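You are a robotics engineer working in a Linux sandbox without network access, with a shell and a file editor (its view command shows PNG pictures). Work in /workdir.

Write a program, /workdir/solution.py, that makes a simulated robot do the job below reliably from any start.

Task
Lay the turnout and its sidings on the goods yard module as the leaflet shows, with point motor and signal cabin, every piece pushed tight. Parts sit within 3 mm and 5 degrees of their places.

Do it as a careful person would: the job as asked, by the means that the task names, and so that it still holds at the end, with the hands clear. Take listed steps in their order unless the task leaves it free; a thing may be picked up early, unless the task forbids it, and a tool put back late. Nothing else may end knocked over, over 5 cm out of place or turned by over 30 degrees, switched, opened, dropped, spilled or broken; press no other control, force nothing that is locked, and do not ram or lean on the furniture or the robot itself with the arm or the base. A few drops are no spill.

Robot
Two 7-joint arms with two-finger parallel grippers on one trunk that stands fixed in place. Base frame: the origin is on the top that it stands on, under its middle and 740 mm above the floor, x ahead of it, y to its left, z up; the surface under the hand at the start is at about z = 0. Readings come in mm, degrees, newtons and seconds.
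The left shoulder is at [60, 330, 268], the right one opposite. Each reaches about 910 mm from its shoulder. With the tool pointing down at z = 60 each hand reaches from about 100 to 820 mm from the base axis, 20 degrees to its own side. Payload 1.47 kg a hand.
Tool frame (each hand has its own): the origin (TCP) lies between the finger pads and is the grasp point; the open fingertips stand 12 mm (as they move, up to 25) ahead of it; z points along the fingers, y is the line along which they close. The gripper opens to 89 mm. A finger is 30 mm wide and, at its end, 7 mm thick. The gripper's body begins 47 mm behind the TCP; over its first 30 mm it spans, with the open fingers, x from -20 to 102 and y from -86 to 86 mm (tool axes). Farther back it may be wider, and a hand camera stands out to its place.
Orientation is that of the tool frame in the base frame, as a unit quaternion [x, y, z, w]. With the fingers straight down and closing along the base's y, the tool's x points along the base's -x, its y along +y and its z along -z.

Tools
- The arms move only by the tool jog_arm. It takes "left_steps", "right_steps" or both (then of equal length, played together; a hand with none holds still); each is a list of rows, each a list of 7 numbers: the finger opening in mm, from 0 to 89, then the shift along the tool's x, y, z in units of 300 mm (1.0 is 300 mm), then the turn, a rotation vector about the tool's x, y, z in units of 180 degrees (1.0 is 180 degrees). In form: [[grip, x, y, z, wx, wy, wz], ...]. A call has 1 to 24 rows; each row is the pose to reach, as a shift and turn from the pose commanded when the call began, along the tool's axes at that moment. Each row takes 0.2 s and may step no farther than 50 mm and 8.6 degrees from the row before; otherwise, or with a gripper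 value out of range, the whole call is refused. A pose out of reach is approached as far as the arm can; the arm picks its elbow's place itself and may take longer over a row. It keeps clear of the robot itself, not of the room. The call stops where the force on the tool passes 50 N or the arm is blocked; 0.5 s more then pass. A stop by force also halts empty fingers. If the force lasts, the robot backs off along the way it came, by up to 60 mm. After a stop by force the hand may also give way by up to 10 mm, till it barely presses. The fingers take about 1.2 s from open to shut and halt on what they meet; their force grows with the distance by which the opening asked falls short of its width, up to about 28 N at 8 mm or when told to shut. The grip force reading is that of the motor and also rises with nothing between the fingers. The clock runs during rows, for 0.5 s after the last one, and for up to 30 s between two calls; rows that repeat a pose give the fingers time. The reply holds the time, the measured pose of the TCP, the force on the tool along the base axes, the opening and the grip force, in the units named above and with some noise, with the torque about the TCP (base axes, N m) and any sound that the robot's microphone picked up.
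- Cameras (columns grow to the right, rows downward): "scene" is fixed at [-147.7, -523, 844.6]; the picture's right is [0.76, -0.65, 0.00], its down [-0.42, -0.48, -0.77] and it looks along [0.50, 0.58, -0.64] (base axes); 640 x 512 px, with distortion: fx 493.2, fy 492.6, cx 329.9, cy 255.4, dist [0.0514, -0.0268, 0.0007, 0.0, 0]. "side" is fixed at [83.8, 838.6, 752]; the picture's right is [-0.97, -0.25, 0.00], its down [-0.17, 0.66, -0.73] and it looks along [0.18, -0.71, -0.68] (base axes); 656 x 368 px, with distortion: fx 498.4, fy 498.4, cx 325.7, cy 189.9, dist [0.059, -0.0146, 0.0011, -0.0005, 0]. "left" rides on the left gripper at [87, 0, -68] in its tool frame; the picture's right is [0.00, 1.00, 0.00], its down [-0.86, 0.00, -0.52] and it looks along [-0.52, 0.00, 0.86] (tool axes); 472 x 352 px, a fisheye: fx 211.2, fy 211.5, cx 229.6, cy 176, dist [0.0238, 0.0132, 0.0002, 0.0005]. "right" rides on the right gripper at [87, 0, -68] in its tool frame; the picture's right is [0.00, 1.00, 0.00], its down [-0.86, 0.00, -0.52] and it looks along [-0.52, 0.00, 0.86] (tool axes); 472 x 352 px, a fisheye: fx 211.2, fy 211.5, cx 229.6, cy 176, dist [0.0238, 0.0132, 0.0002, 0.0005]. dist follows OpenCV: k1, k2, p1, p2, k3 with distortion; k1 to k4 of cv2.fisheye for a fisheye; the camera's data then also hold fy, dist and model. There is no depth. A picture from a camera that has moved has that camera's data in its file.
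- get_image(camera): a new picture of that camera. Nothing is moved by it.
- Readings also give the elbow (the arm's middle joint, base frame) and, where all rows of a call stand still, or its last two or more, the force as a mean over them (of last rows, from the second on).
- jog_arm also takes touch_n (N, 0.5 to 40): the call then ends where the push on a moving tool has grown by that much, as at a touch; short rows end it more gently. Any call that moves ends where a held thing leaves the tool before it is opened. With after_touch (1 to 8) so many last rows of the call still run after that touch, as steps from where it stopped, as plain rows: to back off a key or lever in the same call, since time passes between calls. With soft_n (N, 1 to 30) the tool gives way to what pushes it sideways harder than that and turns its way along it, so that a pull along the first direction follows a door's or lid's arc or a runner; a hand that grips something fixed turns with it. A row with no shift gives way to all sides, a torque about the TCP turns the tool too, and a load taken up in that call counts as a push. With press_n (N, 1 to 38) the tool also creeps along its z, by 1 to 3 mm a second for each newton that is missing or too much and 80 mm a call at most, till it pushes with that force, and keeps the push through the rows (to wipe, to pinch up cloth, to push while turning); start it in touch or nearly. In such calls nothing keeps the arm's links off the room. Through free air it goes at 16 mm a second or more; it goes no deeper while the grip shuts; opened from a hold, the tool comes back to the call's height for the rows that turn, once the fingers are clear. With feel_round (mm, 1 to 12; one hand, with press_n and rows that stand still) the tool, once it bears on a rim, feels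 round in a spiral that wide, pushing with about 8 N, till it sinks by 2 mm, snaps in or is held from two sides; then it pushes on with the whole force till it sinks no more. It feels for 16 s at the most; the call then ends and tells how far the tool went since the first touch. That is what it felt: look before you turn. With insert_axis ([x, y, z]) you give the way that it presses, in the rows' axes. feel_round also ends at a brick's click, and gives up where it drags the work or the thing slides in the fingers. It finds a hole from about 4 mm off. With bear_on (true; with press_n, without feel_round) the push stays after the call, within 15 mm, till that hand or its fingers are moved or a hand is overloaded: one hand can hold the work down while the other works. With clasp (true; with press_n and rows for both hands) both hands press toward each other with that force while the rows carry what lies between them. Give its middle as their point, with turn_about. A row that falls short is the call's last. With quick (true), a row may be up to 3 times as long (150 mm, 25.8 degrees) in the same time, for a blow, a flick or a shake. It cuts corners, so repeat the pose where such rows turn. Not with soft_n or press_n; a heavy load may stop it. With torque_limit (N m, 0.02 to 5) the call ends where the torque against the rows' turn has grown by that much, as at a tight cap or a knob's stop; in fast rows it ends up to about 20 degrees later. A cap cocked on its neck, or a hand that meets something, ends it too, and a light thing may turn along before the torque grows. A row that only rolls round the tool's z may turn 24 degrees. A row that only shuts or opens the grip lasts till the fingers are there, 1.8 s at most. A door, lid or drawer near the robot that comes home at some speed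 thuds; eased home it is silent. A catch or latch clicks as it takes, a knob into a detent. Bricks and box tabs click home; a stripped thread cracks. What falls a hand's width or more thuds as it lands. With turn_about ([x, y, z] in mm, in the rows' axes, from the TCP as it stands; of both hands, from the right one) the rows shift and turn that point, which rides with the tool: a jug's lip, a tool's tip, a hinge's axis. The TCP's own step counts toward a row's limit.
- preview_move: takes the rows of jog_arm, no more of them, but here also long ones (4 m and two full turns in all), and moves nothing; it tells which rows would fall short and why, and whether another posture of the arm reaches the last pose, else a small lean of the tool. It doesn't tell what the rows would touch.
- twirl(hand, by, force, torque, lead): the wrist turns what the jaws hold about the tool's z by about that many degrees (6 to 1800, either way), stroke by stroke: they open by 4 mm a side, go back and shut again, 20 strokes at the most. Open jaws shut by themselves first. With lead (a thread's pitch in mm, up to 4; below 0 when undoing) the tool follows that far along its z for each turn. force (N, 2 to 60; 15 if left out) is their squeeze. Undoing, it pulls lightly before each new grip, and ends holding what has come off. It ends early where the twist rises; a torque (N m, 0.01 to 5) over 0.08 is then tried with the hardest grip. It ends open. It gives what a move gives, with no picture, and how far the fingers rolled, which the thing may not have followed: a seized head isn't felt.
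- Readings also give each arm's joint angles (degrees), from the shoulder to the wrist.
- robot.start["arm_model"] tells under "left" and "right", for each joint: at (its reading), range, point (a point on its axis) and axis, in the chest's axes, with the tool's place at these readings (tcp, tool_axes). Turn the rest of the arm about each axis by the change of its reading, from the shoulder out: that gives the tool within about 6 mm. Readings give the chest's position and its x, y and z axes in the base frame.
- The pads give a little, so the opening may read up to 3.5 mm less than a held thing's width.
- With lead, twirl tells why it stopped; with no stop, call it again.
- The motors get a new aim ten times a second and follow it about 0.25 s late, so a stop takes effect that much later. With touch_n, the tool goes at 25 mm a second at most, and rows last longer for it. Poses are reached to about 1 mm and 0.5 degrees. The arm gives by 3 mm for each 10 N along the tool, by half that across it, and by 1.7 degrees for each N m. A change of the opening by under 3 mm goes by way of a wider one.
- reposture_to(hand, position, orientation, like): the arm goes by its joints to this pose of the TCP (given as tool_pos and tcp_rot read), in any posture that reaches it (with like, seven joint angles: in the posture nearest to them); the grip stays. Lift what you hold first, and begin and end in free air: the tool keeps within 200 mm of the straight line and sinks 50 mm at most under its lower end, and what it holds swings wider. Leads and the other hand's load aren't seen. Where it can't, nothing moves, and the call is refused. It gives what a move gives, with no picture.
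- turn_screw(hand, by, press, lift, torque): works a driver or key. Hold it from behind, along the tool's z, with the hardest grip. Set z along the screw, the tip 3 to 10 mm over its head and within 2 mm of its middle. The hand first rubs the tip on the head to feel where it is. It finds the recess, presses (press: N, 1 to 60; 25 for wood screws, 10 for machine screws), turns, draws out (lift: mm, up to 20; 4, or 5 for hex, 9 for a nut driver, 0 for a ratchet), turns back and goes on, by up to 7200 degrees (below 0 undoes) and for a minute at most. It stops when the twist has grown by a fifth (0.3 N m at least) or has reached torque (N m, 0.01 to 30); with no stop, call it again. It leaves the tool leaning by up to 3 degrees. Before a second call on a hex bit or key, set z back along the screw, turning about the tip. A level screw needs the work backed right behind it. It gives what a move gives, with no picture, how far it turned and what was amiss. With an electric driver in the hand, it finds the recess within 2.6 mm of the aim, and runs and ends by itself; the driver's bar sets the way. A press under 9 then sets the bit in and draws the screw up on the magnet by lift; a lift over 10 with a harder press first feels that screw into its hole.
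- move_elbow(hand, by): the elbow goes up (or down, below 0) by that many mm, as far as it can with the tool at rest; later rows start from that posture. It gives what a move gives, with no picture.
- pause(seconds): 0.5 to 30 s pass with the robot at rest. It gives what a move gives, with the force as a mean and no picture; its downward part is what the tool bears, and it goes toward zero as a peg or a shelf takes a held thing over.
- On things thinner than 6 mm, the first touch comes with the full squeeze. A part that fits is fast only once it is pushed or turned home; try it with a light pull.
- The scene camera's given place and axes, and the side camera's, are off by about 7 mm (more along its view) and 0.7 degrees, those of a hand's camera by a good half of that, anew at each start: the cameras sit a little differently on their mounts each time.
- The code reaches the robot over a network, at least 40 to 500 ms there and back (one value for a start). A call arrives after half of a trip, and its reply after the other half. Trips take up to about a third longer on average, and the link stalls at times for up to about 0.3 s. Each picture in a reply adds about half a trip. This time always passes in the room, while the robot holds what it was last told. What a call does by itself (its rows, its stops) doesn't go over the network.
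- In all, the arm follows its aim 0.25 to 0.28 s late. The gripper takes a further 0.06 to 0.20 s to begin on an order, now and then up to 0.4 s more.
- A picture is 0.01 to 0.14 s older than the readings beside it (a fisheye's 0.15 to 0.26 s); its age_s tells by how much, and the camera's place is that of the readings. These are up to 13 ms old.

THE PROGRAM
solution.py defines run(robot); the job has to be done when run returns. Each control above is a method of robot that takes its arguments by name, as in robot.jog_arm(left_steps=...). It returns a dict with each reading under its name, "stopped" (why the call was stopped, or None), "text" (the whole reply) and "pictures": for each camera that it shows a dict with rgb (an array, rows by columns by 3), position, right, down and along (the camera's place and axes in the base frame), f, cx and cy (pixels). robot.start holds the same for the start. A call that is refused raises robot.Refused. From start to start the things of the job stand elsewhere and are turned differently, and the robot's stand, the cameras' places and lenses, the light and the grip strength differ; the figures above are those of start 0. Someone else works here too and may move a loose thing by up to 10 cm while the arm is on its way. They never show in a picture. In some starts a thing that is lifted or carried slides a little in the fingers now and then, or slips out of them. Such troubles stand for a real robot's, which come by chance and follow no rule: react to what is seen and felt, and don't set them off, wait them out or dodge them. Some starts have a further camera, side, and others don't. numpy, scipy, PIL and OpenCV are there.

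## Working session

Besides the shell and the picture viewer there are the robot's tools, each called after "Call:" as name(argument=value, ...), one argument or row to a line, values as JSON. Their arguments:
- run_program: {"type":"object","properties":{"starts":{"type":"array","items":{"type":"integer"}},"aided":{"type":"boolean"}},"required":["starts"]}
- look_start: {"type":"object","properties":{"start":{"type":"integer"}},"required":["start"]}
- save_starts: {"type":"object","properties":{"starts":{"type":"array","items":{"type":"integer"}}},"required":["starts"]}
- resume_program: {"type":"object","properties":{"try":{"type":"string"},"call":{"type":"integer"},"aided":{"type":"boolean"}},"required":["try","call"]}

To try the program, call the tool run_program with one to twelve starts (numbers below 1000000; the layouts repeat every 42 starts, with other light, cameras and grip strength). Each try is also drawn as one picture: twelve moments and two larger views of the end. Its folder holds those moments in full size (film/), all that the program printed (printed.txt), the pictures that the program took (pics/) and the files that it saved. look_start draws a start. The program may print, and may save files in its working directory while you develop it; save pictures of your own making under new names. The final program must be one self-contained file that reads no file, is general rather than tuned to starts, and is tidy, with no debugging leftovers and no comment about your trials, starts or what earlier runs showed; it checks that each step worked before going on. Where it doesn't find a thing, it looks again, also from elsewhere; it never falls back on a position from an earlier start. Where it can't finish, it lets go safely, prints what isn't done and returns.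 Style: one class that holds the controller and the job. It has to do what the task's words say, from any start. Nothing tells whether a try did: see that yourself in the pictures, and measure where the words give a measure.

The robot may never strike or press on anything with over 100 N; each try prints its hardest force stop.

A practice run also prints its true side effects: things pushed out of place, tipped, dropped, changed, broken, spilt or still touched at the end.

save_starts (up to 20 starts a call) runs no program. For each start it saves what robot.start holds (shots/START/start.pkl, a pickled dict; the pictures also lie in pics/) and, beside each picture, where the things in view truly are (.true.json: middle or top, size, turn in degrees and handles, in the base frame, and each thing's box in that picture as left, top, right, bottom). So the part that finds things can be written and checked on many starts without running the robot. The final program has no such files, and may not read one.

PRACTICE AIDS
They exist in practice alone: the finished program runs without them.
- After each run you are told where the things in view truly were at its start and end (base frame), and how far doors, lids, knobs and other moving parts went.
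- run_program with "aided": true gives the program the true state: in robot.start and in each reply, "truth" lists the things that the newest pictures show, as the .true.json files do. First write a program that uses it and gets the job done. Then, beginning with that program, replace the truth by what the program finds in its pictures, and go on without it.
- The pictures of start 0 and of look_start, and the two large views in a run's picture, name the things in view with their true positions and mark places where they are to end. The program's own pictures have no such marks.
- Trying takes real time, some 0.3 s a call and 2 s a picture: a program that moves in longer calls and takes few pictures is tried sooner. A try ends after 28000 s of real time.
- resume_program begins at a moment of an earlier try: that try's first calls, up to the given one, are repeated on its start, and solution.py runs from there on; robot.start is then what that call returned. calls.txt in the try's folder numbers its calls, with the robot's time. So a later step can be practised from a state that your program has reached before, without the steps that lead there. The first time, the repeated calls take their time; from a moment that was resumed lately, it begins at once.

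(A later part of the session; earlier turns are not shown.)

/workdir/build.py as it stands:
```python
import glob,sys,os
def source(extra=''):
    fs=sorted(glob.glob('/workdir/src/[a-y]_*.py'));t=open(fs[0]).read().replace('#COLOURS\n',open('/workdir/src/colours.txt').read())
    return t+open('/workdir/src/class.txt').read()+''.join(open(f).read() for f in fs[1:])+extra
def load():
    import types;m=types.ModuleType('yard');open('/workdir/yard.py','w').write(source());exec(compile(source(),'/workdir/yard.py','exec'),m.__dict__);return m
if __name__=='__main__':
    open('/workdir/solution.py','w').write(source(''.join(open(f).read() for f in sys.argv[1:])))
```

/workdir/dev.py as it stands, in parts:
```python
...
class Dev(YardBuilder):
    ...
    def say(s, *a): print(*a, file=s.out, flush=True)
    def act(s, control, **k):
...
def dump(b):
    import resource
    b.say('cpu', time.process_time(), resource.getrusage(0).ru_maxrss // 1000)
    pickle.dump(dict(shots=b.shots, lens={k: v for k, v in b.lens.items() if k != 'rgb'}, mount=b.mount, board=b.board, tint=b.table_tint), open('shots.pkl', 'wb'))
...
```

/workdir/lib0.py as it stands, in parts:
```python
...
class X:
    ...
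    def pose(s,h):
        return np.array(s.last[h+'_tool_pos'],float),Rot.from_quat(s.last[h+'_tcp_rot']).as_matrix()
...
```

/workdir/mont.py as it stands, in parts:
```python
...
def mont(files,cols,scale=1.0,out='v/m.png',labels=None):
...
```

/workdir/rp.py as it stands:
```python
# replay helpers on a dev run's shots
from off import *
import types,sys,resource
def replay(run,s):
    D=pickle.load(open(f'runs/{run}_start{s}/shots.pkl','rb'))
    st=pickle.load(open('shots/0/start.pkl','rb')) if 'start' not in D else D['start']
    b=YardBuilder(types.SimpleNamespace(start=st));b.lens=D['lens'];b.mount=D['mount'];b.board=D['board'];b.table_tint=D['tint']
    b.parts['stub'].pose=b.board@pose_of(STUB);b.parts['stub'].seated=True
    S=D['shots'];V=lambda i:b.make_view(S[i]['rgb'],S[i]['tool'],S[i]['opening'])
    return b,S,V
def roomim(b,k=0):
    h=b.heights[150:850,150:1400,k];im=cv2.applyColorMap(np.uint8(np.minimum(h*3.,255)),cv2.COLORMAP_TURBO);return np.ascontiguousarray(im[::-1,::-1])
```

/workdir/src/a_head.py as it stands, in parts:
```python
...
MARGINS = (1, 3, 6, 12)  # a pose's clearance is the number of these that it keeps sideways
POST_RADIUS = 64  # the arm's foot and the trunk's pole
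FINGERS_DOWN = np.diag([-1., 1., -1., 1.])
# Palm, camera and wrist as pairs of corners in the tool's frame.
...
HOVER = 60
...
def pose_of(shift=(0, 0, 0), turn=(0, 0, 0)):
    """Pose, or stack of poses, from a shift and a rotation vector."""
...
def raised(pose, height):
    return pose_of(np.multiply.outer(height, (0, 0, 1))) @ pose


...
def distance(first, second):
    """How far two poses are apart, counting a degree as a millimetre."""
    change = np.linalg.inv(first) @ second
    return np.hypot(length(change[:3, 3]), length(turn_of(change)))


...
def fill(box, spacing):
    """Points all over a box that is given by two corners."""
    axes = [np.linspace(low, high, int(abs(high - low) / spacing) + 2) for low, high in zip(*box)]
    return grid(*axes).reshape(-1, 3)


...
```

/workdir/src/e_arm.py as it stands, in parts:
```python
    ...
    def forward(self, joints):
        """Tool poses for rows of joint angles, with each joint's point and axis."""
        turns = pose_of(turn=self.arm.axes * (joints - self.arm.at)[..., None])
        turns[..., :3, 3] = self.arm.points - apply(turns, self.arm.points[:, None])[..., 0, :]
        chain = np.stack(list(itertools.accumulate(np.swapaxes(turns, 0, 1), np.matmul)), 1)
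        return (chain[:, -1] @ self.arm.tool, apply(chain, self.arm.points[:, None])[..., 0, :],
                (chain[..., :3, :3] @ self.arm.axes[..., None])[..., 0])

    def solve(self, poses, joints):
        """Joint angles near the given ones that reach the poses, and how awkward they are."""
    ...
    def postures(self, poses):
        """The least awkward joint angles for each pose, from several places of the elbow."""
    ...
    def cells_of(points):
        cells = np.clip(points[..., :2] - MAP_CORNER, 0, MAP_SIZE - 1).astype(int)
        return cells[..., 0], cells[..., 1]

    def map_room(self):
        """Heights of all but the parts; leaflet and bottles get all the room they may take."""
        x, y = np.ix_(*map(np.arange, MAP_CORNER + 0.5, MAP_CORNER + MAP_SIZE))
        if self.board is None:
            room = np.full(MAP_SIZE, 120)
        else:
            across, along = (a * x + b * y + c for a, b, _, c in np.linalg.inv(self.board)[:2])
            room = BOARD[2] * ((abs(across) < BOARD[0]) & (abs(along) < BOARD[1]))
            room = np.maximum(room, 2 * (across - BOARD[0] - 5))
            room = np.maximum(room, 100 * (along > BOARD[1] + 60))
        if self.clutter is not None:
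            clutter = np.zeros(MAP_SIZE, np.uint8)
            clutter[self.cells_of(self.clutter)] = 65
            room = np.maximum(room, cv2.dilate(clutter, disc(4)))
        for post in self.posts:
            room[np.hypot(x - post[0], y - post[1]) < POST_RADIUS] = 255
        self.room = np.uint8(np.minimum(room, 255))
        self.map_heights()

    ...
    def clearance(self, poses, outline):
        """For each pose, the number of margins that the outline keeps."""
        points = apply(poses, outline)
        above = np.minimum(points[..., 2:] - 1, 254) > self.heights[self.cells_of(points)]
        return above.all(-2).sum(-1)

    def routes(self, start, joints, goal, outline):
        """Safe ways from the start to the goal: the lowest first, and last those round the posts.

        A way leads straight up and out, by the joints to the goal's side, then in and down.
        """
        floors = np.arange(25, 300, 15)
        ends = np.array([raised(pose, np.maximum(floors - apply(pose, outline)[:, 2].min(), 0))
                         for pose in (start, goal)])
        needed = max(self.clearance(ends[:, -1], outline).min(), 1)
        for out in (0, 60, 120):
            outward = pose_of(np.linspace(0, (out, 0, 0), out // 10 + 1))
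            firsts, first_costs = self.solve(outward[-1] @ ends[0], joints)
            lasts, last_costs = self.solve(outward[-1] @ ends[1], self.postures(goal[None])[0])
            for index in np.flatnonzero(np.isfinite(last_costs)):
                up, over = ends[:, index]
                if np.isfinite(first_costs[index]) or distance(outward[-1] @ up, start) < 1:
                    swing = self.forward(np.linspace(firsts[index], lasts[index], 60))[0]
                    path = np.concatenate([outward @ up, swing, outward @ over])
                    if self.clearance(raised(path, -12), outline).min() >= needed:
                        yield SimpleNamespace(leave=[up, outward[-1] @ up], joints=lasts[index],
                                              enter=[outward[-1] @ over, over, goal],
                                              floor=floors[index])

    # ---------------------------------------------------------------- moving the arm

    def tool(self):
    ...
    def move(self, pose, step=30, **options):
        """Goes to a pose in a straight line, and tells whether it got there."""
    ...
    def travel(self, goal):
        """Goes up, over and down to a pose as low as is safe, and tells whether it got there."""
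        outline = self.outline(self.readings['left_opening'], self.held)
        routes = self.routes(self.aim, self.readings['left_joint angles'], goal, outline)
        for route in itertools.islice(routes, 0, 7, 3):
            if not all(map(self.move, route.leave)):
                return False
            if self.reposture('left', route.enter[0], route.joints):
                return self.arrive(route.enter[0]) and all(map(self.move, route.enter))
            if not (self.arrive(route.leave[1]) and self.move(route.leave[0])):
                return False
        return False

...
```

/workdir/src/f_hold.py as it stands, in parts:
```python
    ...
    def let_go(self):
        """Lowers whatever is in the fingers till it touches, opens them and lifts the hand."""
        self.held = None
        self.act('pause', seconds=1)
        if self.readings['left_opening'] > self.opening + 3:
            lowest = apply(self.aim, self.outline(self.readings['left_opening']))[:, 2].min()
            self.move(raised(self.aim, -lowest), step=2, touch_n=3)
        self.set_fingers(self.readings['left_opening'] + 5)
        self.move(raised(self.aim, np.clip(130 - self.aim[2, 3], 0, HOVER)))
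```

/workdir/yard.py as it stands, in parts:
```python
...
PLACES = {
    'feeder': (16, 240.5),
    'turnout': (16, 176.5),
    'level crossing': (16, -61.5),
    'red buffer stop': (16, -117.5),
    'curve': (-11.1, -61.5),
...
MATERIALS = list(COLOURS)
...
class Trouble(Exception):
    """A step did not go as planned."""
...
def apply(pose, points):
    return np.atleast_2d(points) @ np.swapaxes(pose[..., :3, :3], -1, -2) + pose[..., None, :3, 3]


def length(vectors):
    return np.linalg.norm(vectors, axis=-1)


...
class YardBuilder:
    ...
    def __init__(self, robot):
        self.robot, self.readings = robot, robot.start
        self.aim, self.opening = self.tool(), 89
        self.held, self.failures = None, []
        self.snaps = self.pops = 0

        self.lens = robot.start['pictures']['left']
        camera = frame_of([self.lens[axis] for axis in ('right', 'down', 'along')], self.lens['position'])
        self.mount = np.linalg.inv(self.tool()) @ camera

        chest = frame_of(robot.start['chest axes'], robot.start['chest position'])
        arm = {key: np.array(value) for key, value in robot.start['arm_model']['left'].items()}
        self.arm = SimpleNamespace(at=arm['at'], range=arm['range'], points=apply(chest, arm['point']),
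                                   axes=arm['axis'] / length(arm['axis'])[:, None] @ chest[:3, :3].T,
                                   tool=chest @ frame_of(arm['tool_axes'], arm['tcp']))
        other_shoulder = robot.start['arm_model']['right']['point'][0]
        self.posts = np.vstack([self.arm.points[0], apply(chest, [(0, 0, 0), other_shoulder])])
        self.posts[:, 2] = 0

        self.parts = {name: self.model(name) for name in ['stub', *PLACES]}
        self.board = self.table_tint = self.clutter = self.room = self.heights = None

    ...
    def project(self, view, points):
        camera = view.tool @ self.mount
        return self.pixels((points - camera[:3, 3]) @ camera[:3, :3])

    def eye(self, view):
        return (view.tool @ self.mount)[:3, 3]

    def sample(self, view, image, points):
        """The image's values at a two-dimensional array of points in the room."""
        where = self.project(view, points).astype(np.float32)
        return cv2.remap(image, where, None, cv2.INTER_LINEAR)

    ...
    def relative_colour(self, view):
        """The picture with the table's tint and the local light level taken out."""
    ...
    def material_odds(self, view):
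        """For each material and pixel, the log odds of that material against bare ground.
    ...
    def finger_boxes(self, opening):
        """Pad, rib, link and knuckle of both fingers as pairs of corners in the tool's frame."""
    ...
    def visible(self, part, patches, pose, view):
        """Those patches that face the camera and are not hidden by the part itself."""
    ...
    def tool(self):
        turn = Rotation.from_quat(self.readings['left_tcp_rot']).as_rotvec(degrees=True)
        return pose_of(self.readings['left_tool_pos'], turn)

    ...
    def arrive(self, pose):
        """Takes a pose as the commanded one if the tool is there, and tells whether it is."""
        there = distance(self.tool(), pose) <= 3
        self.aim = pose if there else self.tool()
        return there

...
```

```bash
cd /workdir; cat show.py mont.py; cat > t11.py <<'E'
from rp import *
from mont import mont
run,s,name=sys.argv[1],int(sys.argv[2]),sys.argv[3];ids=list(map(int,sys.argv[4:]))
b,S,V=replay(run,s);name=[n for n in PLACES if n.startswith(name)][0];p=b.parts[name];ims=[];im2=[]
for i in ids:
    v=V(i);pose=S[min(ids[-1]+0,len(S)-1)]['poses'][name];c=b.project(v,apply(pose,p.middle))[0];R=110 if p.long else 50;K=400/(2*R)
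    M=np.array([[K,0,200-K*c[0]],[0,K,200-K*c[1]]]);im=cv2.warpAffine(S[i]['rgb'][...,::-1],M,(400,400),flags=cv2.INTER_CUBIC);ims.append(im.copy())
    pt=b.visible(p,p.medium,pose,v);px=(b.project(v,apply(pose,pt[:,:3]))-c)*K+200
    for (x,y),m in zip(px.astype(int),pt[:,6].astype(int)): cv2.circle(im,(x,y),1,[int(q) for q in np.random.default_rng(m).integers(60,255,3)],-1)
    im2.append(im)
mont(ims+im2,len(ids),1)
E
OMP_NUM_THREADS=1 python t11.py 024 25 sig 60 61 62
```

```text
from off import *
from mont import mont
PAL=np.random.default_rng(3).integers(60,255,(20,3))
def panel(b,v,rgb,part,pose,h=45,s=4):
    u,w=b.project(v,apply(pose,part.middle)[0]).round().astype(int)
    cut=lambda im:cv2.resize(cv2.getRectSubPix(np.ascontiguousarray(im),(2*h+1,2*h+1),(float(u),float(w))),None,fx=s,fy=s,interpolation=cv2.INTER_CUBIC)
    a=np.clip(cut(rgb[...,::-1])*(150/np.percentile(rgb,70)),0,255).astype(np.uint8)
    ms=np.unique(part.fine[:,6]).astype(int);o=b.material_odds(v)[ms].max(0)
    c=cv2.applyColorMap(cut(((o+3)/6*255).astype(np.uint8)),cv2.COLORMAP_JET)
    p=b.visible(part,part.fine,pose,v);q=(b.project(v,apply(pose,p[:,:3]))-[u-h,w-h]+.5)*s-.5
    lab=np.zeros(a.shape[:2],np.uint8)
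    for (x,y),m in zip(q,p[:,6]): cv2.circle(lab,(int(round(x)),int(round(y))),1,1,-1)
    lab=cv2.erode(cv2.morphologyEx(lab,cv2.MORPH_CLOSE,disc(6)),disc(0));cs=cv2.findContours(lab,cv2.RETR_EXTERNAL,cv2.CHAIN_APPROX_NONE)[0]
    cv2.drawContours(a,cs,-1,(255,0,255),1);cv2.drawContours(c,cs,-1,(255,255,255),1)
    return np.hstack([a,c])
if __name__=='__main__':
    ims=[]
    for s in (2,16):
        b,S,V,T,ok=setup(s)
        for v in V.values(): b.mark_clear(v)
        for n,P in T.items(): b.parts[n].pose=P
        for k in ('feeder','curved','concrete','point'):
            part=b.parts[TN[k]];t=time.time();e=b.evidence(V[k],part);t1=time.time();f=b.refine(part,part.pose,[(V[k],e)],(1,1,0,0,0,1));print(t1-t,time.time()-t1)
            ims.append(panel(b,V[k],S[k]['rgb'],part,f.pose))
    mont(ims,2,1.0)
import cv2,sys,numpy as np
def mont(files,cols,scale=1.0,out='v/m.png',labels=None):
    ims=[]
    for i,f in enumerate(files):
        im=cv2.imread(f) if isinstance(f,str) else f
        im=cv2.resize(im,None,fx=scale,fy=scale,interpolation=cv2.INTER_CUBIC if scale>1 else cv2.INTER_AREA)
        if labels: cv2.putText(im,str(labels[i]),(4,16),0,0.55,(0,255,255),2)
        ims.append(im)
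    H=max(i.shape[0] for i in ims);W=max(i.shape[1] for i in ims)
    rows=(len(ims)+cols-1)//cols
    M=np.zeros((rows*H,cols*W,3),np.uint8)
    for k,im in enumerate(ims):
        r,c=divmod(k,cols);M[r*H:r*H+im.shape[0],c*W:c*W+im.shape[1]]=im
    cv2.imwrite(out,M)
```

View /workdir/v/m.png

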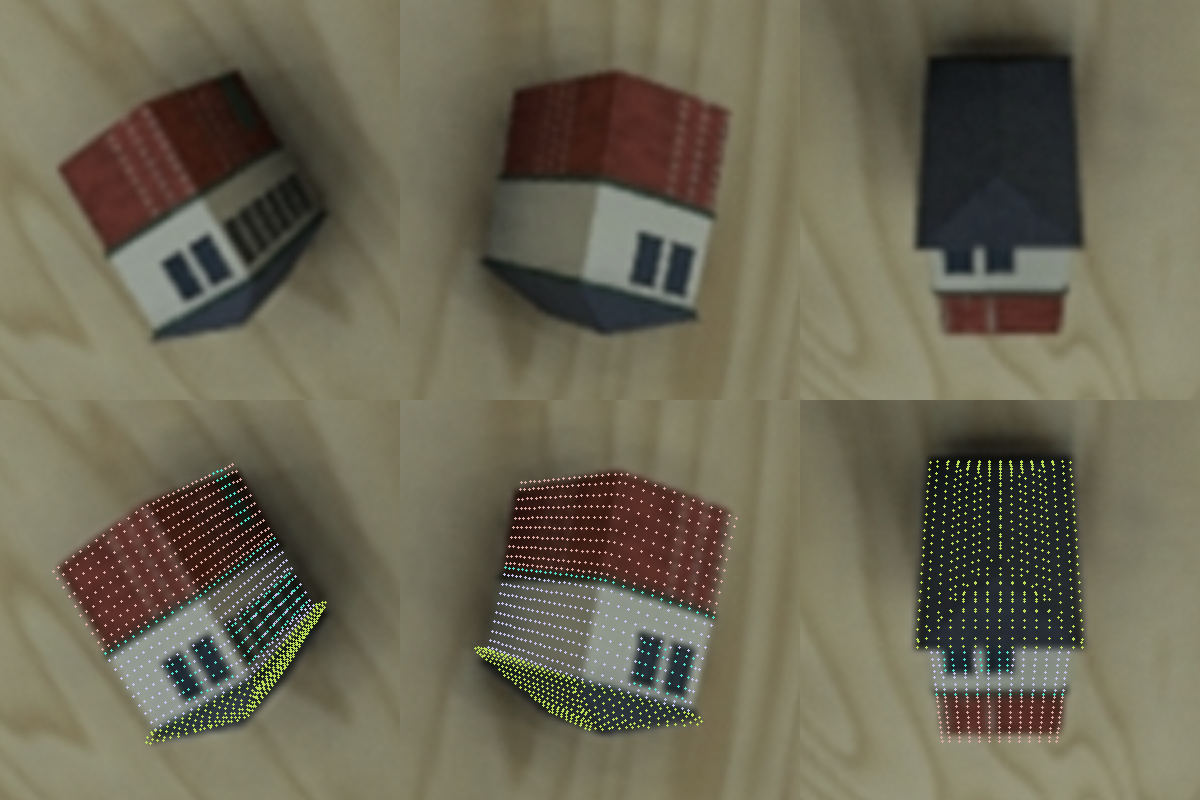

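```bash
cd /workdir; cat src/colours.txt; cat > t12.py <<'E'
from rp import *
run,s,name=sys.argv[1],int(sys.argv[2]),sys.argv[3];ids=list(map(int,sys.argv[4:]))
b,S,V=replay(run,s);name=[n for n in PLACES if n.startswith(name)][0];p=b.parts[name]
for i in ids:
    v=V(i);pose=S[ids[-1]]['poses'][name];pt=b.visible(p,p.medium,pose,v);col=b.relative_colour(v);od=b.material_odds(v)
    W=apply(pose,pt[:,:3]);c=b.sample(v,col,W[None])[0];nz=np.round((pt[:,3:6]/length(pt[:,3:6])[:,None])@pose[2,:3])
    for m in np.unique(pt[:,6]).astype(int):
        for z in (0,1):
            k=(pt[:,6]==m)&(nz==z)
            if k.sum()>15: print(i,MATERIALS[m],z,k.sum(),np.median(c[k],0).round(2),np.median(b.sample(v,od[m],W[k][None])).round(1))
E
OMP_NUM_THREADS=1 python t12.py 024 25 sig 60 61 62
```

```text
# Shades of each material: share, mean and spread of log brightness, red against blue and green
# against both, all relative to the bare table.
COLOURS = {
    'table': [(0.6, (-0.20, 0.02, -0.003), (0.16, 0.04, 0.012)),
              (0.4, (-0.02, -0.01, -0.002), (0.06, 0.02, 0.012))],
    'board': [(0.3, (-0.14, -0.18, -0.044), (0.11, 0.02, 0.012)),
              (0.7, (0.02, -0.18, -0.043), (0.05, 0.02, 0.012))],
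    'block': [(1, (-0.73, 0.13, 0.017), (0.23, 0.10, 0.023))],
    'track': [(0.6, (-0.86, -0.10, -0.030), (0.27, 0.09, 0.025)),
              (0.4, (-0.49, -0.26, -0.062), (0.23, 0.05, 0.012))],
    'brass': [(1, (-0.34, 0.24, 0.061), (0.24, 0.13, 0.038))],
    'green': [(1, (-0.58, -0.41, 0.252), (0.36, 0.17, 0.154))],
    'deck': [(1, (-0.11, -0.17, -0.039), (0.15, 0.05, 0.012))],
    'red': [(1, (-1.04, 0.43, -0.374), (0.35, 0.16, 0.102))],
    'yellow': [(1, (-0.19, 0.43, 0.146), (0.28, 0.21, 0.076))],
    'concrete': [(1, (-0.11, -0.30, -0.064), (0.18, 0.08, 0.017))],
    'black': [(1, (-1.09, -0.10, -0.061), (0.41, 0.16, 0.052))],
    'copper': [(1, (-0.66, 0.54, -0.107), (0.30, 0.21, 0.027))],
    'steel': [(1, (-0.04, -0.30, -0.071), (0.35, 0.06, 0.012))],
    'rod': [(1, (-0.20, -0.21, -0.053), (0.24, 0.09, 0.019))],
    'roof': [(1, (-0.63, -0.48, -0.096), (0.08, 0.05, 0.012))],
    'cream': [(1, (-0.33, -0.09, -0.020), (0.18, 0.05, 0.015))],
    'brick': [(1, (-1.36, 0.41, -0.165), (0.27, 0.18, 0.081))],
    'window': [(1, (-0.90, -0.07, -0.022), (0.26, 0.15, 0.030))],
}
60 roof 0 221 [-1.07 -0.26 -0.01] 0.0
60 roof 1 88 [-0.77 -0.43 -0.07] 2.3
60 cream 0 150 [-0.66 -0.08 -0.01] 2.5
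60 cream 1 105 [ 0.12 -0.23 -0.04] 1.6
60 brick 0 179 [-1.34  0.48 -0.22] 2.8
60 brick 1 130 [-0.79  0.34 -0.26] 1.5
60 window 0 131 [-1.13 -0.1  -0.01] 3.0
60 window 1 48 [-0.64 -0.31 -0.04] 1.8
61 roof 0 221 [-0.94 -0.25 -0.02] 0.0
61 roof 1 88 [-0.79 -0.44 -0.07] 2.4
61 cream 0 180 [-0.21 -0.1  -0.02] 3.0
61 cream 1 105 [ 0.16 -0.22 -0.03] 1.8
61 brick 0 200 [-1.16  0.48 -0.26] 2.8
61 brick 1 130 [-0.79  0.37 -0.26] 1.4
61 window 0 20 [-1.06  0.21 -0.12] 1.0
61 window 1 48 [-0.55 -0.28 -0.04] 1.6
62 roof 0 432 [-1.09 -0.37 -0.07] 0.4
62 roof 1 88 [-0.98 -0.44 -0.08] 1.5
62 cream 1 79 [ 0.   -0.21 -0.03] 1.7
62 brick 1 130 [-0.73  0.22 -0.17] 1.2
62 window 1 41 [-0.84 -0.32 -0.05] 1.4
```

```bash
cd /workdir; python - <<'E'
def sub(f,a,b):
    t=open(f).read(); assert t.count(a)==1,(f,a,t.count(a)); open(f,'w').write(t.replace(a,b))
sub('src/colours.txt',"""    'roof': [(1, (-0.63, -0.48, -0.096), (0.08, 0.05, 0.012))],
    'cream': [(1, (-0.33, -0.09, -0.020), (0.18, 0.05, 0.015))],
    'brick': [(1, (-1.36, 0.41, -0.165), (0.27, 0.18, 0.081))],
    'window': [(1, (-0.90, -0.07, -0.022), (0.26, 0.15, 0.030))],
""","""    'roof': [(0.8, (-0.63, -0.48, -0.096), (0.08, 0.05, 0.012)),
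             (0.2, (-1.00, -0.33, -0.045), (0.13, 0.07, 0.025))],
    'cream': [(0.8, (-0.33, -0.09, -0.020), (0.18, 0.05, 0.015)),
              (0.2, (0.10, -0.22, -0.035), (0.12, 0.04, 0.012))],
    'brick': [(0.7, (-1.36, 0.41, -0.165), (0.27, 0.18, 0.081)),
              (0.3, (-0.78, 0.33, -0.240), (0.18, 0.12, 0.050))],
    'window': [(0.8, (-0.90, -0.07, -0.022), (0.26, 0.15, 0.030)),
               (0.2, (-0.68, -0.30, -0.045), (0.18, 0.07, 0.015))],
""")
sub('src/a_head.py',"""POST_RADIUS = 64  # the arm's foot and the trunk's pole
""","""POST_RADIUS = 64  # of the arms' feet and the trunk's pole
IDLE_ARM_RADIUS = 140
""")
sub('src/e_arm.py',"""        for post in self.posts:
            room[np.hypot(x - post[0], y - post[1]) < POST_RADIUS] = 255
""","""        for post, radius in zip(self.posts, (POST_RADIUS, POST_RADIUS, IDLE_ARM_RADIUS)):
            room[np.hypot(x - post[0], y - post[1]) < radius] = 255
""")
sub('src/e_arm.py','''        """For each pose, the number of margins that the outline keeps."""
        points = apply(poses, outline)
        above = np.minimum(points[..., 2:] - 1, 254) > self.heights[self.cells_of(points)]
        return above.all(-2).sum(-1)
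''','''        """For each pose, the number of margins that the outline keeps.

        The robot keeps clear of its posts as if its fingers were wide open.
        """
        points = apply(poses, outline)
        above = np.minimum(points[..., 2:] - 1, 254) > self.heights[self.cells_of(points)]
        gaps = length(apply(poses, self.open_fingers)[..., None, :2] - self.posts[:, :2])
        return above.all(-2).sum(-1) * (gaps.min((-1, -2)) > POST_RADIUS - 2)
''')
sub('src/class.txt',"""        self.posts[:, 2] = 0
""","""        self.posts[:, 2] = 0
        self.open_fingers = np.vstack([fill(box, 20) for box in self.finger_boxes(89)])
""")
t=open('src/e_arm.py').read()
i=t.index('    def routes(');j=t.index('    # ---------------------------------------------------------------- moving the arm')
t=t[:i]+'''    def routes(self, start, joints, goal, outline):
        """Safe and low ways to the goal: first the direct one, then wider round the posts.

        A way leads straight up and out, by the joints to the goal's side, then in and down.
        """
        floors = np.arange(25, 300, 15)
        ends = np.array([raised(pose, np.maximum(floors - apply(pose, outline)[:, 2].min(), 0))
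                         for pose in (start, goal)])
        needed = max(self.clearance(ends[:, -1], outline).min(), 1)
        for out, lowest in ((0, 0), (60, 0), (120, 1), (60, 5)):
            outward = pose_of(np.linspace(0, (out, 0, 0), out // 10 + 1))
            firsts, first_costs = self.solve(outward[-1] @ ends[0], joints)
            lasts, last_costs = self.solve(outward[-1] @ ends[1], self.postures(goal[None])[0])
            for index in lowest + np.flatnonzero(np.isfinite(last_costs[lowest:])):
                up, over = ends[:, index]
                if np.isfinite(first_costs[index]) or distance(outward[-1] @ up, start) < 1:
                    swing = self.forward(np.linspace(firsts[index], lasts[index], 60))[0]
                    path = np.concatenate([outward @ up, swing, outward @ over])
                    if self.clearance(raised(path, -12), outline).min() >= needed:
                        yield SimpleNamespace(leave=[up, outward[-1] @ up], joints=lasts[index],
                                              enter=[outward[-1] @ over, over, goal],
                                              floor=floors[index])
                        break

'''+t[j:]
open('src/e_arm.py','w').write(t)
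sub('src/e_arm.py','''        routes = self.routes(self.aim, self.readings['left_joint angles'], goal, outline)
        for route in itertools.islice(routes, 0, 7, 3):
''','''        for route in self.routes(self.aim, self.readings['left_joint angles'], goal, outline):
''')
sub('src/f_hold.py','''        """Lowers whatever is in the fingers till it touches, opens them and lifts the hand."""''','''        """Lowers whatever is in the fingers till it touches, opens them and draws the hand clear."""''')
sub('src/f_hold.py','''        self.move(raised(self.aim, np.clip(130 - self.aim[2, 3], 0, HOVER)))
''','''        self.move(raised(self.aim, np.clip(130 - self.aim[2, 3], 0, 2 * HOVER)))
        self.move(pose_of((np.clip(230 - self.aim[0, 3], 0, 2 * HOVER), 0, 0)) @ self.aim)
''')
E
export OMP_NUM_THREADS=1; (timeout 560 python mock.py 23 22 11 0 2 3 4 15 19 > /tmp/m1 2>&1 & timeout 560 python mock.py 25 26 14 13 17 18 24 27 29 > /tmp/m2 2>&1; wait); cat /tmp/m1 /tmp/m2
```

```text
23 | 50s high 96 cost 6.9 | aside poi 2.8
22 | 43s high 85 cost 7.8 | aside poi 6.1
11 | 51s high 96 cost 6.6 | aside poi 2.8
0 | 39s high 96 cost 7.4
2 | 28s high 101 cost 7.6
3 | 29s high 87 cost 5.2
4 | 29s high 85 cost 5.2
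15 | 36s high 83 cost 5.2 | aside poi 3.3
19 | 34s high 131 cost 5.7
25 | 42s high 96 cost 5.2 | aside poi 2.8
26 | 37s high 85 cost 5.2
14 | 41s high 83 cost 5.2 | REACH release [485. 278.  96.] [[ 48.   4. -24. 148.  90. -10. -69.]]
13 | 33s high 83 cost 5.2
17 | 31s high 89 cost 5.2
18 | 41s high 96 cost 5.2 | aside fee 4.2
24 | 32s high 100 cost 5.2
27 | 42s high 86 cost 6.6 | aside poi 2.4
29 | 37s high 96 cost 5.3 | aside poi 2.2
```

```bash
cd /workdir; cat > x3.py <<'E'
class Dropper(Dev):
    dropped = set()
    def reposture(s, hand, pose, joints):
        if s.held and s.held.part.name not in s.dropped:
            part = s.held.part; s.dropped.add(part.name); rnd = np.random.default_rng(int(abs(s.aim[1, 3]) * 1000))
            j0 = np.array(s.readings['left_joint angles']); f = rnd.uniform(0.1, 0.9); j = j0 + f * (joints - j0)
            P = raised(s.forward(j[None])[0][0], rnd.uniform(0, 25))
            if super().reposture(hand, P, j):
                s.arrive(P); d = (pose[:3, 3] - P[:3, 3]) * (1, 1, 0); d = d / length(d) * min(25, length(d) / 4) @ P[:3, :3] / 300
                s.held = None; s.opening = min(s.opening + 22, 89); w = rnd.normal(0, 0.012, 3) * (0, 1, 1) * (not part.long)
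                s.act('jog_arm', left_steps=[[s.opening, *(k * d).tolist(), *(k * w).tolist()] for k in (1, 2, 3, 4)]); s.aim = s.tool()
                s.say('DROP', part.name, s.aim[:3, 3])
                raise Trouble(f'dropped the {part.name}')
        return super().reposture(hand, pose, joints)
def run(robot):
    b = Dropper(robot)
    try: b.run()
    finally: dump(b)
E
python build.py dev.py x3.py
```

```text
(no output)
```

Call:
run_program(
  starts=[23,0,13,18],
)

```text
start 23: the program ran to its end; ended at 632 s after 292 calls; force stops 0; side effects: none; picture: runs/027_start23/film.png
truly, at the start (base frame, mm): feeder track section middle [164.0, 341.0, 10.0], turned 26.0 degrees; turnout section middle [328.0, 287.0, 9.0], turned 10.0 degrees; level crossing section middle [244.0, 171.0, 9.0], turned 2.0 degrees; red buffer stop middle [249.0, -19.0, 13.0], turned 15.0 degrees; curved track section middle [339.0, 48.0, 9.0], turned -10.0 degrees; concrete buffer stop middle [316.0, -82.0, 14.0], turned -33.0 degrees; point motor middle [192.0, 240.0, 9.0], turned 177.0 degrees; signal cabin middle [183.0, 39.0, 23.0], turned 104.0 degrees; oil bottle middle [437.0, 536.0, 36.0], turned -90.0 degrees; swab tube middle [437.0, 591.0, 43.0], turned -90.0 degrees; rail cleaner bottle middle [437.0, 652.0, 48.0], turned -90.0 degrees; goods yard leaflet middle [642.0, 64.0, 133.0], turned -83.0 degrees; grey cleaning caddy middle [187.0, 615.0, 12.0], turned -90.0 degrees; pier footing middle [365.0, -212.0, 11.0], turned -91.0 degrees; stone abutment middle [250.0, -214.0, 31.0], turned 94.0 degrees; red polishing cloth middle [478.0, 821.0, 21.0]
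truly, at the end (base frame, mm): feeder track section middle [456.0, 379.0, 22.0], turned 0.0 degrees; turnout section middle [353.0, 265.0, 15.0], turned 1.0 degrees; level crossing section middle [244.0, 171.0, 9.0], turned 2.0 degrees; red buffer stop middle [249.0, -19.0, 13.0], turned 15.0 degrees; curved track section middle [339.0, 48.0, 9.0], turned -10.0 degrees; concrete buffer stop middle [316.0, -82.0, 14.0], turned -33.0 degrees; point motor middle [191.0, 176.0, 9.0], turned -163.0 degrees; signal cabin middle [183.0, 39.0, 23.0], turned 104.0 degrees; goods yard leaflet middle [642.0, 64.0, 133.0], turned -83.0 degrees; oil bottle middle [437.0, 536.0, 36.0], turned -90.0 degrees; pier footing middle [365.0, -212.0, 11.0], turned -91.0 degrees; swab tube middle [437.0, 591.0, 43.0], turned -90.0 degrees; stone abutment middle [250.0, -214.0, 31.0], turned 94.0 degrees; track deck middle [242.0, -457.0, 8.0], turned -90.0 degrees; girder span middle [297.0, -393.0, 8.0], turned -92.0 degrees
Looking again: found no way to the feeder.
Looking again: the feeder slipped out of the fingers.
Looking again: dropped the turnout.
Looking again: found no grip on the turnout.
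Looking again: found no grip on the turnout.
Looking again: found no grip on the turnout.
Looking again: found no grip on the turnout.
Giving up: the turnout could not be fitted.
Not done: turnout, level crossing, red buffer stop, curve, concrete buffer stop, point motor, signal cabin.

start 0: the program ran to its end; ended at 364 s after 178 calls; force stops 0; side effects: none; picture: runs/027_start0/film.png
truly, at the start (base frame, mm): feeder track section middle [220.0, 350.0, 10.0], turned 13.0 degrees; turnout section middle [342.0, 245.0, 9.0], turned -4.0 degrees; level crossing section middle [212.0, 241.0, 9.0], turned -29.0 degrees; red buffer stop middle [279.0, 68.0, 13.0], turned -21.0 degrees; curved track section middle [357.0, 11.0, 9.0], turned 10.0 degrees; concrete buffer stop middle [321.0, -154.0, 14.0], turned 13.0 degrees; point motor middle [169.0, 41.0, 9.0], turned 175.0 degrees; signal cabin middle [157.0, 371.0, 23.0], turned -145.0 degrees; oil bottle middle [437.0, 536.0, 36.0], turned -90.0 degrees; viaduct leaflet middle [684.0, -457.0, 133.0], turned -90.0 degrees; swab tube middle [437.0, 591.0, 43.0], turned -90.0 degrees; rail cleaner bottle middle [437.0, 652.0, 48.0], turned -90.0 degrees; pier footing middle [365.0, -337.0, 11.0], turned -93.0 degrees; pier footing middle [365.0, -274.0, 11.0], turned -91.0 degrees; pier cap middle [365.0, -399.0, 9.0], turned -87.0 degrees; pier footing middle [365.0, -213.0, 11.0], turned -91.0 degrees
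truly, at the end (base frame, mm): feeder track section middle [531.0, 389.0, 11.0], turned -174.0 degrees; turnout section middle [342.0, 245.0, 9.0], turned -4.0 degrees; level crossing section middle [212.0, 241.0, 9.0], turned -29.0 degrees; red buffer stop middle [279.0, 68.0, 13.0], turned -21.0 degrees; curved track section middle [357.0, 11.0, 9.0], turned 10.0 degrees; concrete buffer stop middle [321.0, -154.0, 14.0], turned 13.0 degrees; point motor middle [169.0, 41.0, 9.0], turned 175.0 degrees; signal cabin middle [157.0, 371.0, 23.0], turned -145.0 degrees; stone abutment middle [250.0, -214.0, 31.0], turned 94.0 degrees; pier footing middle [365.0, -213.0, 11.0], turned -91.0 degrees; girder span middle [297.0, -265.0, 8.0], turned -92.0 degrees; pier footing middle [365.0, -274.0, 11.0], turned -91.0 degrees; pier footing middle [365.0, -337.0, 11.0], turned -93.0 degrees; girder span middle [297.0, -394.0, 8.0], turned -93.0 degrees; pier cap middle [365.0, -399.0, 9.0], turned -87.0 degrees; track deck middle [242.0, -457.0, 8.0], turned -90.0 degrees
Looking again: dropped the feeder.
Looking again: found no grip on the feeder.
Looking again: the feeder was not found.
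Looking again: the feeder was not found.
Looking again: found no grip on the feeder.
Giving up: the feeder could not be fitted.
Not done: feeder, turnout, level crossing, red buffer stop, curve, concrete buffer stop, point motor, signal cabin.

start 13: the program ran to its end; ended at 667 s after 300 calls; force stops 0; side effects: none; picture: runs/027_start13/film.png
truly, at the start (base frame, mm): feeder track section middle [253.0, 511.0, 10.0], turned -3.0 degrees; turnout section middle [329.0, 477.0, 9.0], turned -7.0 degrees; level crossing section middle [213.0, 351.0, 9.0], turned -20.0 degrees; red buffer stop middle [244.0, 207.0, 13.0], turned 30.0 degrees; curved track section middle [344.0, 184.0, 9.0], turned 3.0 degrees; concrete buffer stop middle [246.0, 136.0, 14.0], turned -9.0 degrees; point motor middle [142.0, 553.0, 9.0], turned -62.0 degrees; signal cabin middle [184.0, 201.0, 23.0], turned -93.0 degrees; pier footing middle [365.0, -12.0, 11.0], turned -91.0 degrees; stone abutment middle [250.0, -14.0, 31.0], turned 94.0 degrees; pier footing middle [365.0, -74.0, 11.0], turned -91.0 degrees; girder span middle [297.0, -65.0, 8.0], turned -92.0 degrees; pier footing middle [365.0, -136.0, 11.0], turned -93.0 degrees; pier cap middle [365.0, -199.0, 9.0], turned -87.0 degrees; girder span middle [297.0, -193.0, 8.0], turned -92.0 degrees; goods yard leaflet middle [668.0, 330.0, 133.0], turned -92.0 degrees
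truly, at the end (base frame, mm): feeder track section middle [456.0, 579.0, 22.0], turned 0.0 degrees; turnout section middle [345.0, 458.0, 9.0], turned 0.0 degrees; level crossing section middle [213.0, 351.0, 9.0], turned -20.0 degrees; red buffer stop middle [244.0, 207.0, 13.0], turned 30.0 degrees; curved track section middle [344.0, 184.0, 9.0], turned 3.0 degrees; concrete buffer stop middle [246.0, 136.0, 14.0], turned -9.0 degrees; point motor middle [142.0, 553.0, 9.0], turned -62.0 degrees; signal cabin middle [184.0, 201.0, 23.0], turned -93.0 degrees; goods yard leaflet middle [668.0, 330.0, 133.0], turned -92.0 degrees; oil bottle middle [437.0, 736.0, 36.0], turned -90.0 degrees; pier footing middle [365.0, -12.0, 11.0], turned -91.0 degrees; stone abutment middle [250.0, -14.0, 31.0], turned 94.0 degrees; swab tube middle [437.0, 791.0, 43.0], turned -90.0 degrees
Looking again: dropped the feeder.
Looking again: found no way to carry the feeder.
Looking again: dropped the turnout.
Looking again: found no grip on the turnout.
Looking again: found no grip on the turnout.
Looking again: found no grip on the turnout.
Looking again: found no grip on the turnout.
Giving up: the turnout could not be fitted.
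Not done: turnout, level crossing, red buffer stop, curve, concrete buffer stop, point motor, signal cabin.

start 18: the program ran to its end; ended at 857 s after 468 calls; force stops 0; side effects: none; picture: runs/027_start18/film.png
truly, at the start (base frame, mm): feeder track section middle [192.0, 317.0, 10.0], turned -7.0 degrees; turnout section middle [330.0, 336.0, 9.0], turned 6.0 degrees; level crossing section middle [206.0, 195.0, 9.0], turned 10.0 degrees; red buffer stop middle [245.0, 66.0, 13.0], turned 40.0 degrees; curved track section middle [350.0, 25.0, 9.0], turned 0.0 degrees; concrete buffer stop middle [299.0, -115.0, 14.0], turned 31.0 degrees; point motor middle [332.0, 155.0, 9.0], turned 4.0 degrees; signal cabin middle [137.0, 64.0, 23.0], turned -105.0 degrees; oil bottle middle [437.0, 536.0, 36.0], turned -90.0 degrees; swab tube middle [437.0, 591.0, 43.0], turned -90.0 degrees; rail cleaner bottle middle [437.0, 652.0, 48.0], turned -90.0 degrees; goods yard leaflet middle [653.0, 203.0, 133.0], turned -95.0 degrees; pier footing middle [365.0, -213.0, 11.0], turned -91.0 degrees; grey cleaning caddy middle [187.0, 615.0, 12.0], turned -90.0 degrees; stone abutment middle [250.0, -214.0, 31.0], turned 94.0 degrees; pier footing middle [365.0, -274.0, 11.0], turned -91.0 degrees
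truly, at the end (base frame, mm): feeder track section middle [456.0, 379.0, 22.0], turned 0.0 degrees; turnout section middle [442.0, 228.0, 21.0], turned 0.0 degrees; level crossing section middle [456.0, 81.0, 21.0], turned 0.0 degrees; red buffer stop middle [456.0, 30.0, 25.0], turned 0.0 degrees; curved track section middle [336.0, 33.0, 9.0], turned -176.0 degrees; concrete buffer stop middle [299.0, -115.0, 14.0], turned 31.0 degrees; point motor middle [332.0, 155.0, 9.0], turned 4.0 degrees; signal cabin middle [137.0, 64.0, 23.0], turned -105.0 degrees; stone abutment middle [250.0, -214.0, 31.0], turned 94.0 degrees; girder span middle [297.0, -265.0, 8.0], turned -92.0 degrees; pier footing middle [365.0, -213.0, 11.0], turned -91.0 degrees; pier footing middle [365.0, -274.0, 11.0], turned -91.0 degrees; pier footing middle [365.0, -337.0, 11.0], turned -93.0 degrees; girder span middle [297.0, -394.0, 8.0], turned -93.0 degrees; pier cap middle [365.0, -399.0, 9.0], turned -87.0 degrees; track deck middle [242.0, -457.0, 8.0], turned -90.0 degrees
Looking again: dropped the feeder.
Looking again: dropped the turnout.
Looking again: dropped the level crossing.
Looking again: dropped the red buffer stop.
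Looking again: dropped the curve.
Looking again: the curve was not found.
Looking again: found no grip on the curve.
Looking again: the curve was not found.
Looking again: the curve is not where it was.
Giving up: the curve could not be fitted.
Not done: curve, concrete buffer stop, point motor, signal cabin.
```

```bash
cd /workdir; for f in $(grep -l "slipped" runs/0*/log.txt); do echo $f; grep -E "GRASP|slipped out of the fingers|left the tool|FOUND|^ +(rep|jog)" $f | awk '/GRASP/{g=$0} /!! the/{print "  " substr(g,1,90); print "  before:", substr(p,1,45); getline; print "  at:", substr($0,1,45), ($0~/thud/?"thud":""); w=1} /FOUND/&&w{print "  ", substr($0,30,50); w=0} {p=$0}'; done; cat > t13.py <<'E'
from rp import *
from mont import mont
# crops around the part in the last close views of each try
ims=[]
for a in sys.argv[1:]:
    run,s,x,y,R=a.split(':');b,S,V=replay(run,int(s));P=np.array([float(x),float(y),10]);R=float(R)
    last=range(max(0,len(S)-12),len(S));sc=[]
    for i in last:
        v=types.SimpleNamespace(tool=S[i]['tool']);c=b.project(v,P);sc.append((length(c-(230,130))/100+length(b.eye(v)-P)/100,i,c,length(b.eye(v)-P)))
    for _,i,c,d in sorted(sc,key=lambda q:q[0])[:2]:
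        K=200/(R*211/d);M=np.array([[K,0,200-K*c[0]],[0,K,200-K*c[1]]]);ims.append(cv2.warpAffine(S[i]['rgb'][...,::-1],M,(400,400),flags=cv2.INTER_CUBIC))
mont(ims,4,1)
E
OMP_NUM_THREADS=1 python t13.py 027:23:353:265:130 027:0:531:389:70 027:13:345:458:130 027:18:336:33:90
```

```text
runs/017_start15/log.txt
  GRASP red(248.1 190.9 -16.6) yaw -107 lean 15 w22.0 o36.0 c29 cost1.8 [  0.  -22.3  10.8]
  before:    jog 544  [245.8, 185.2, 54.9] [-0.9  0.1 -
  at:    rep 546  [457.2, 198.5, 64.8] 1.0 [ 24  11 
runs/017_start22/log.txt
  GRASP cur(271.8 -4.4 9.7) yaw 90 lean 0 w22.4 o33.4 c28 cost1.4 [-11.5 -69.5   9.2]
  before:    jog 400  [269.6, -8.1, 27.9] [-0.3 -0.1  0
  at:    jog 406  [269.6, -7.2, 83.2] [-0.3  0.8  0 
   2 cur(281.6 -0.5 26.7) con(275.0 -133.4 21.7) poi(
  GRASP poi(102.5 229.9 -164.5) yaw 106 lean -30 w14.0 o25.0 c16 cost12.8 [ -0.  -13.9  10.7
  before:    jog 762  [92.6, 238.9, 45.5] [  -0.4   -0.
  at:    rep 766  [180.1, 126.2, 207.4] 0.0 [ 37 -7 thud
runs/023_start15/log.txt
  GRASP cur(315.8 228.6 -0.3) yaw -95 lean 0 w22.6 o36.6 cost2.1 [-14.6 -92.5   9.2] to [424
  before:    jog 336  [310.1, 202.1, 82.6] [-0.   0.9  
  at:    rep 337  [349.5, 192.7, 87.6] 12.0 [ 25 -1 
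   1 cur(315.2 214.9 0.2) con(273.4 107.9 8.7) poi(14
runs/024_start11/log.txt
  GRASP tur(321.8 280.4 5.8) yaw -89 lean 0 w33.9 o47.9 cost2.8 [  -5.4 -137.9    9. ] to [4
  before:    jog 157  [331.9, 269.0, 66.6] [-0.2  0.2 -
  at:    rep 159  [452.6, 188.5, 66.8] 6.0 [ 14   6 
   2 tur(347.9 255.8 7.9) lev(220.0 140.3 -25.8) red(
  GRASP cur(339.2 -9.5 9.2) yaw 94 lean 0 w22.6 o36.6 cost2.1 [-14.6 -92.5   9.2] to [424.5 
  before:    jog 421  [337.7, -37.2, 28.1] [-0.   0.3  
  at:    jog 422  [337.1, -36.4, 83.6] [-0.6  1.1   
   2 cur(336.4 -18.3 9.0) con(191.3 -62.5 21.3) poi(1
runs/024_start25/log.txt
  GRASP sig(170.6 407.4 -102.4) yaw -12 lean 30 w28.0 o37.0 cost5.0 [ 0.  -0.8 36.7] to [407
  before:    jog 508  [175.5, 406.8, 222.6] [0.6 0.4 1.
  at:    rep 512  [335.5, 394.1, 228.9] 73.0 [-26 - thud
   2 sig(254.5 170.9 169.9)
runs/027_start23/log.txt
  GRASP fee(164.0 340.9 25.7) yaw 116 lean -30 w22.0 o31.0 cost7.4 [  0.  -50.5  12. ] to [4
  before:    jog 210  [175.5, 315.7, 56.5] [-0.6 -0.1  
  at:    rep 212  [249.0, 322.7, 80.3] 3.0 [ 46 -26 
   1 fee(238.2 326.9 18.3) tur(328.5 286.7 10.2) lev(
```

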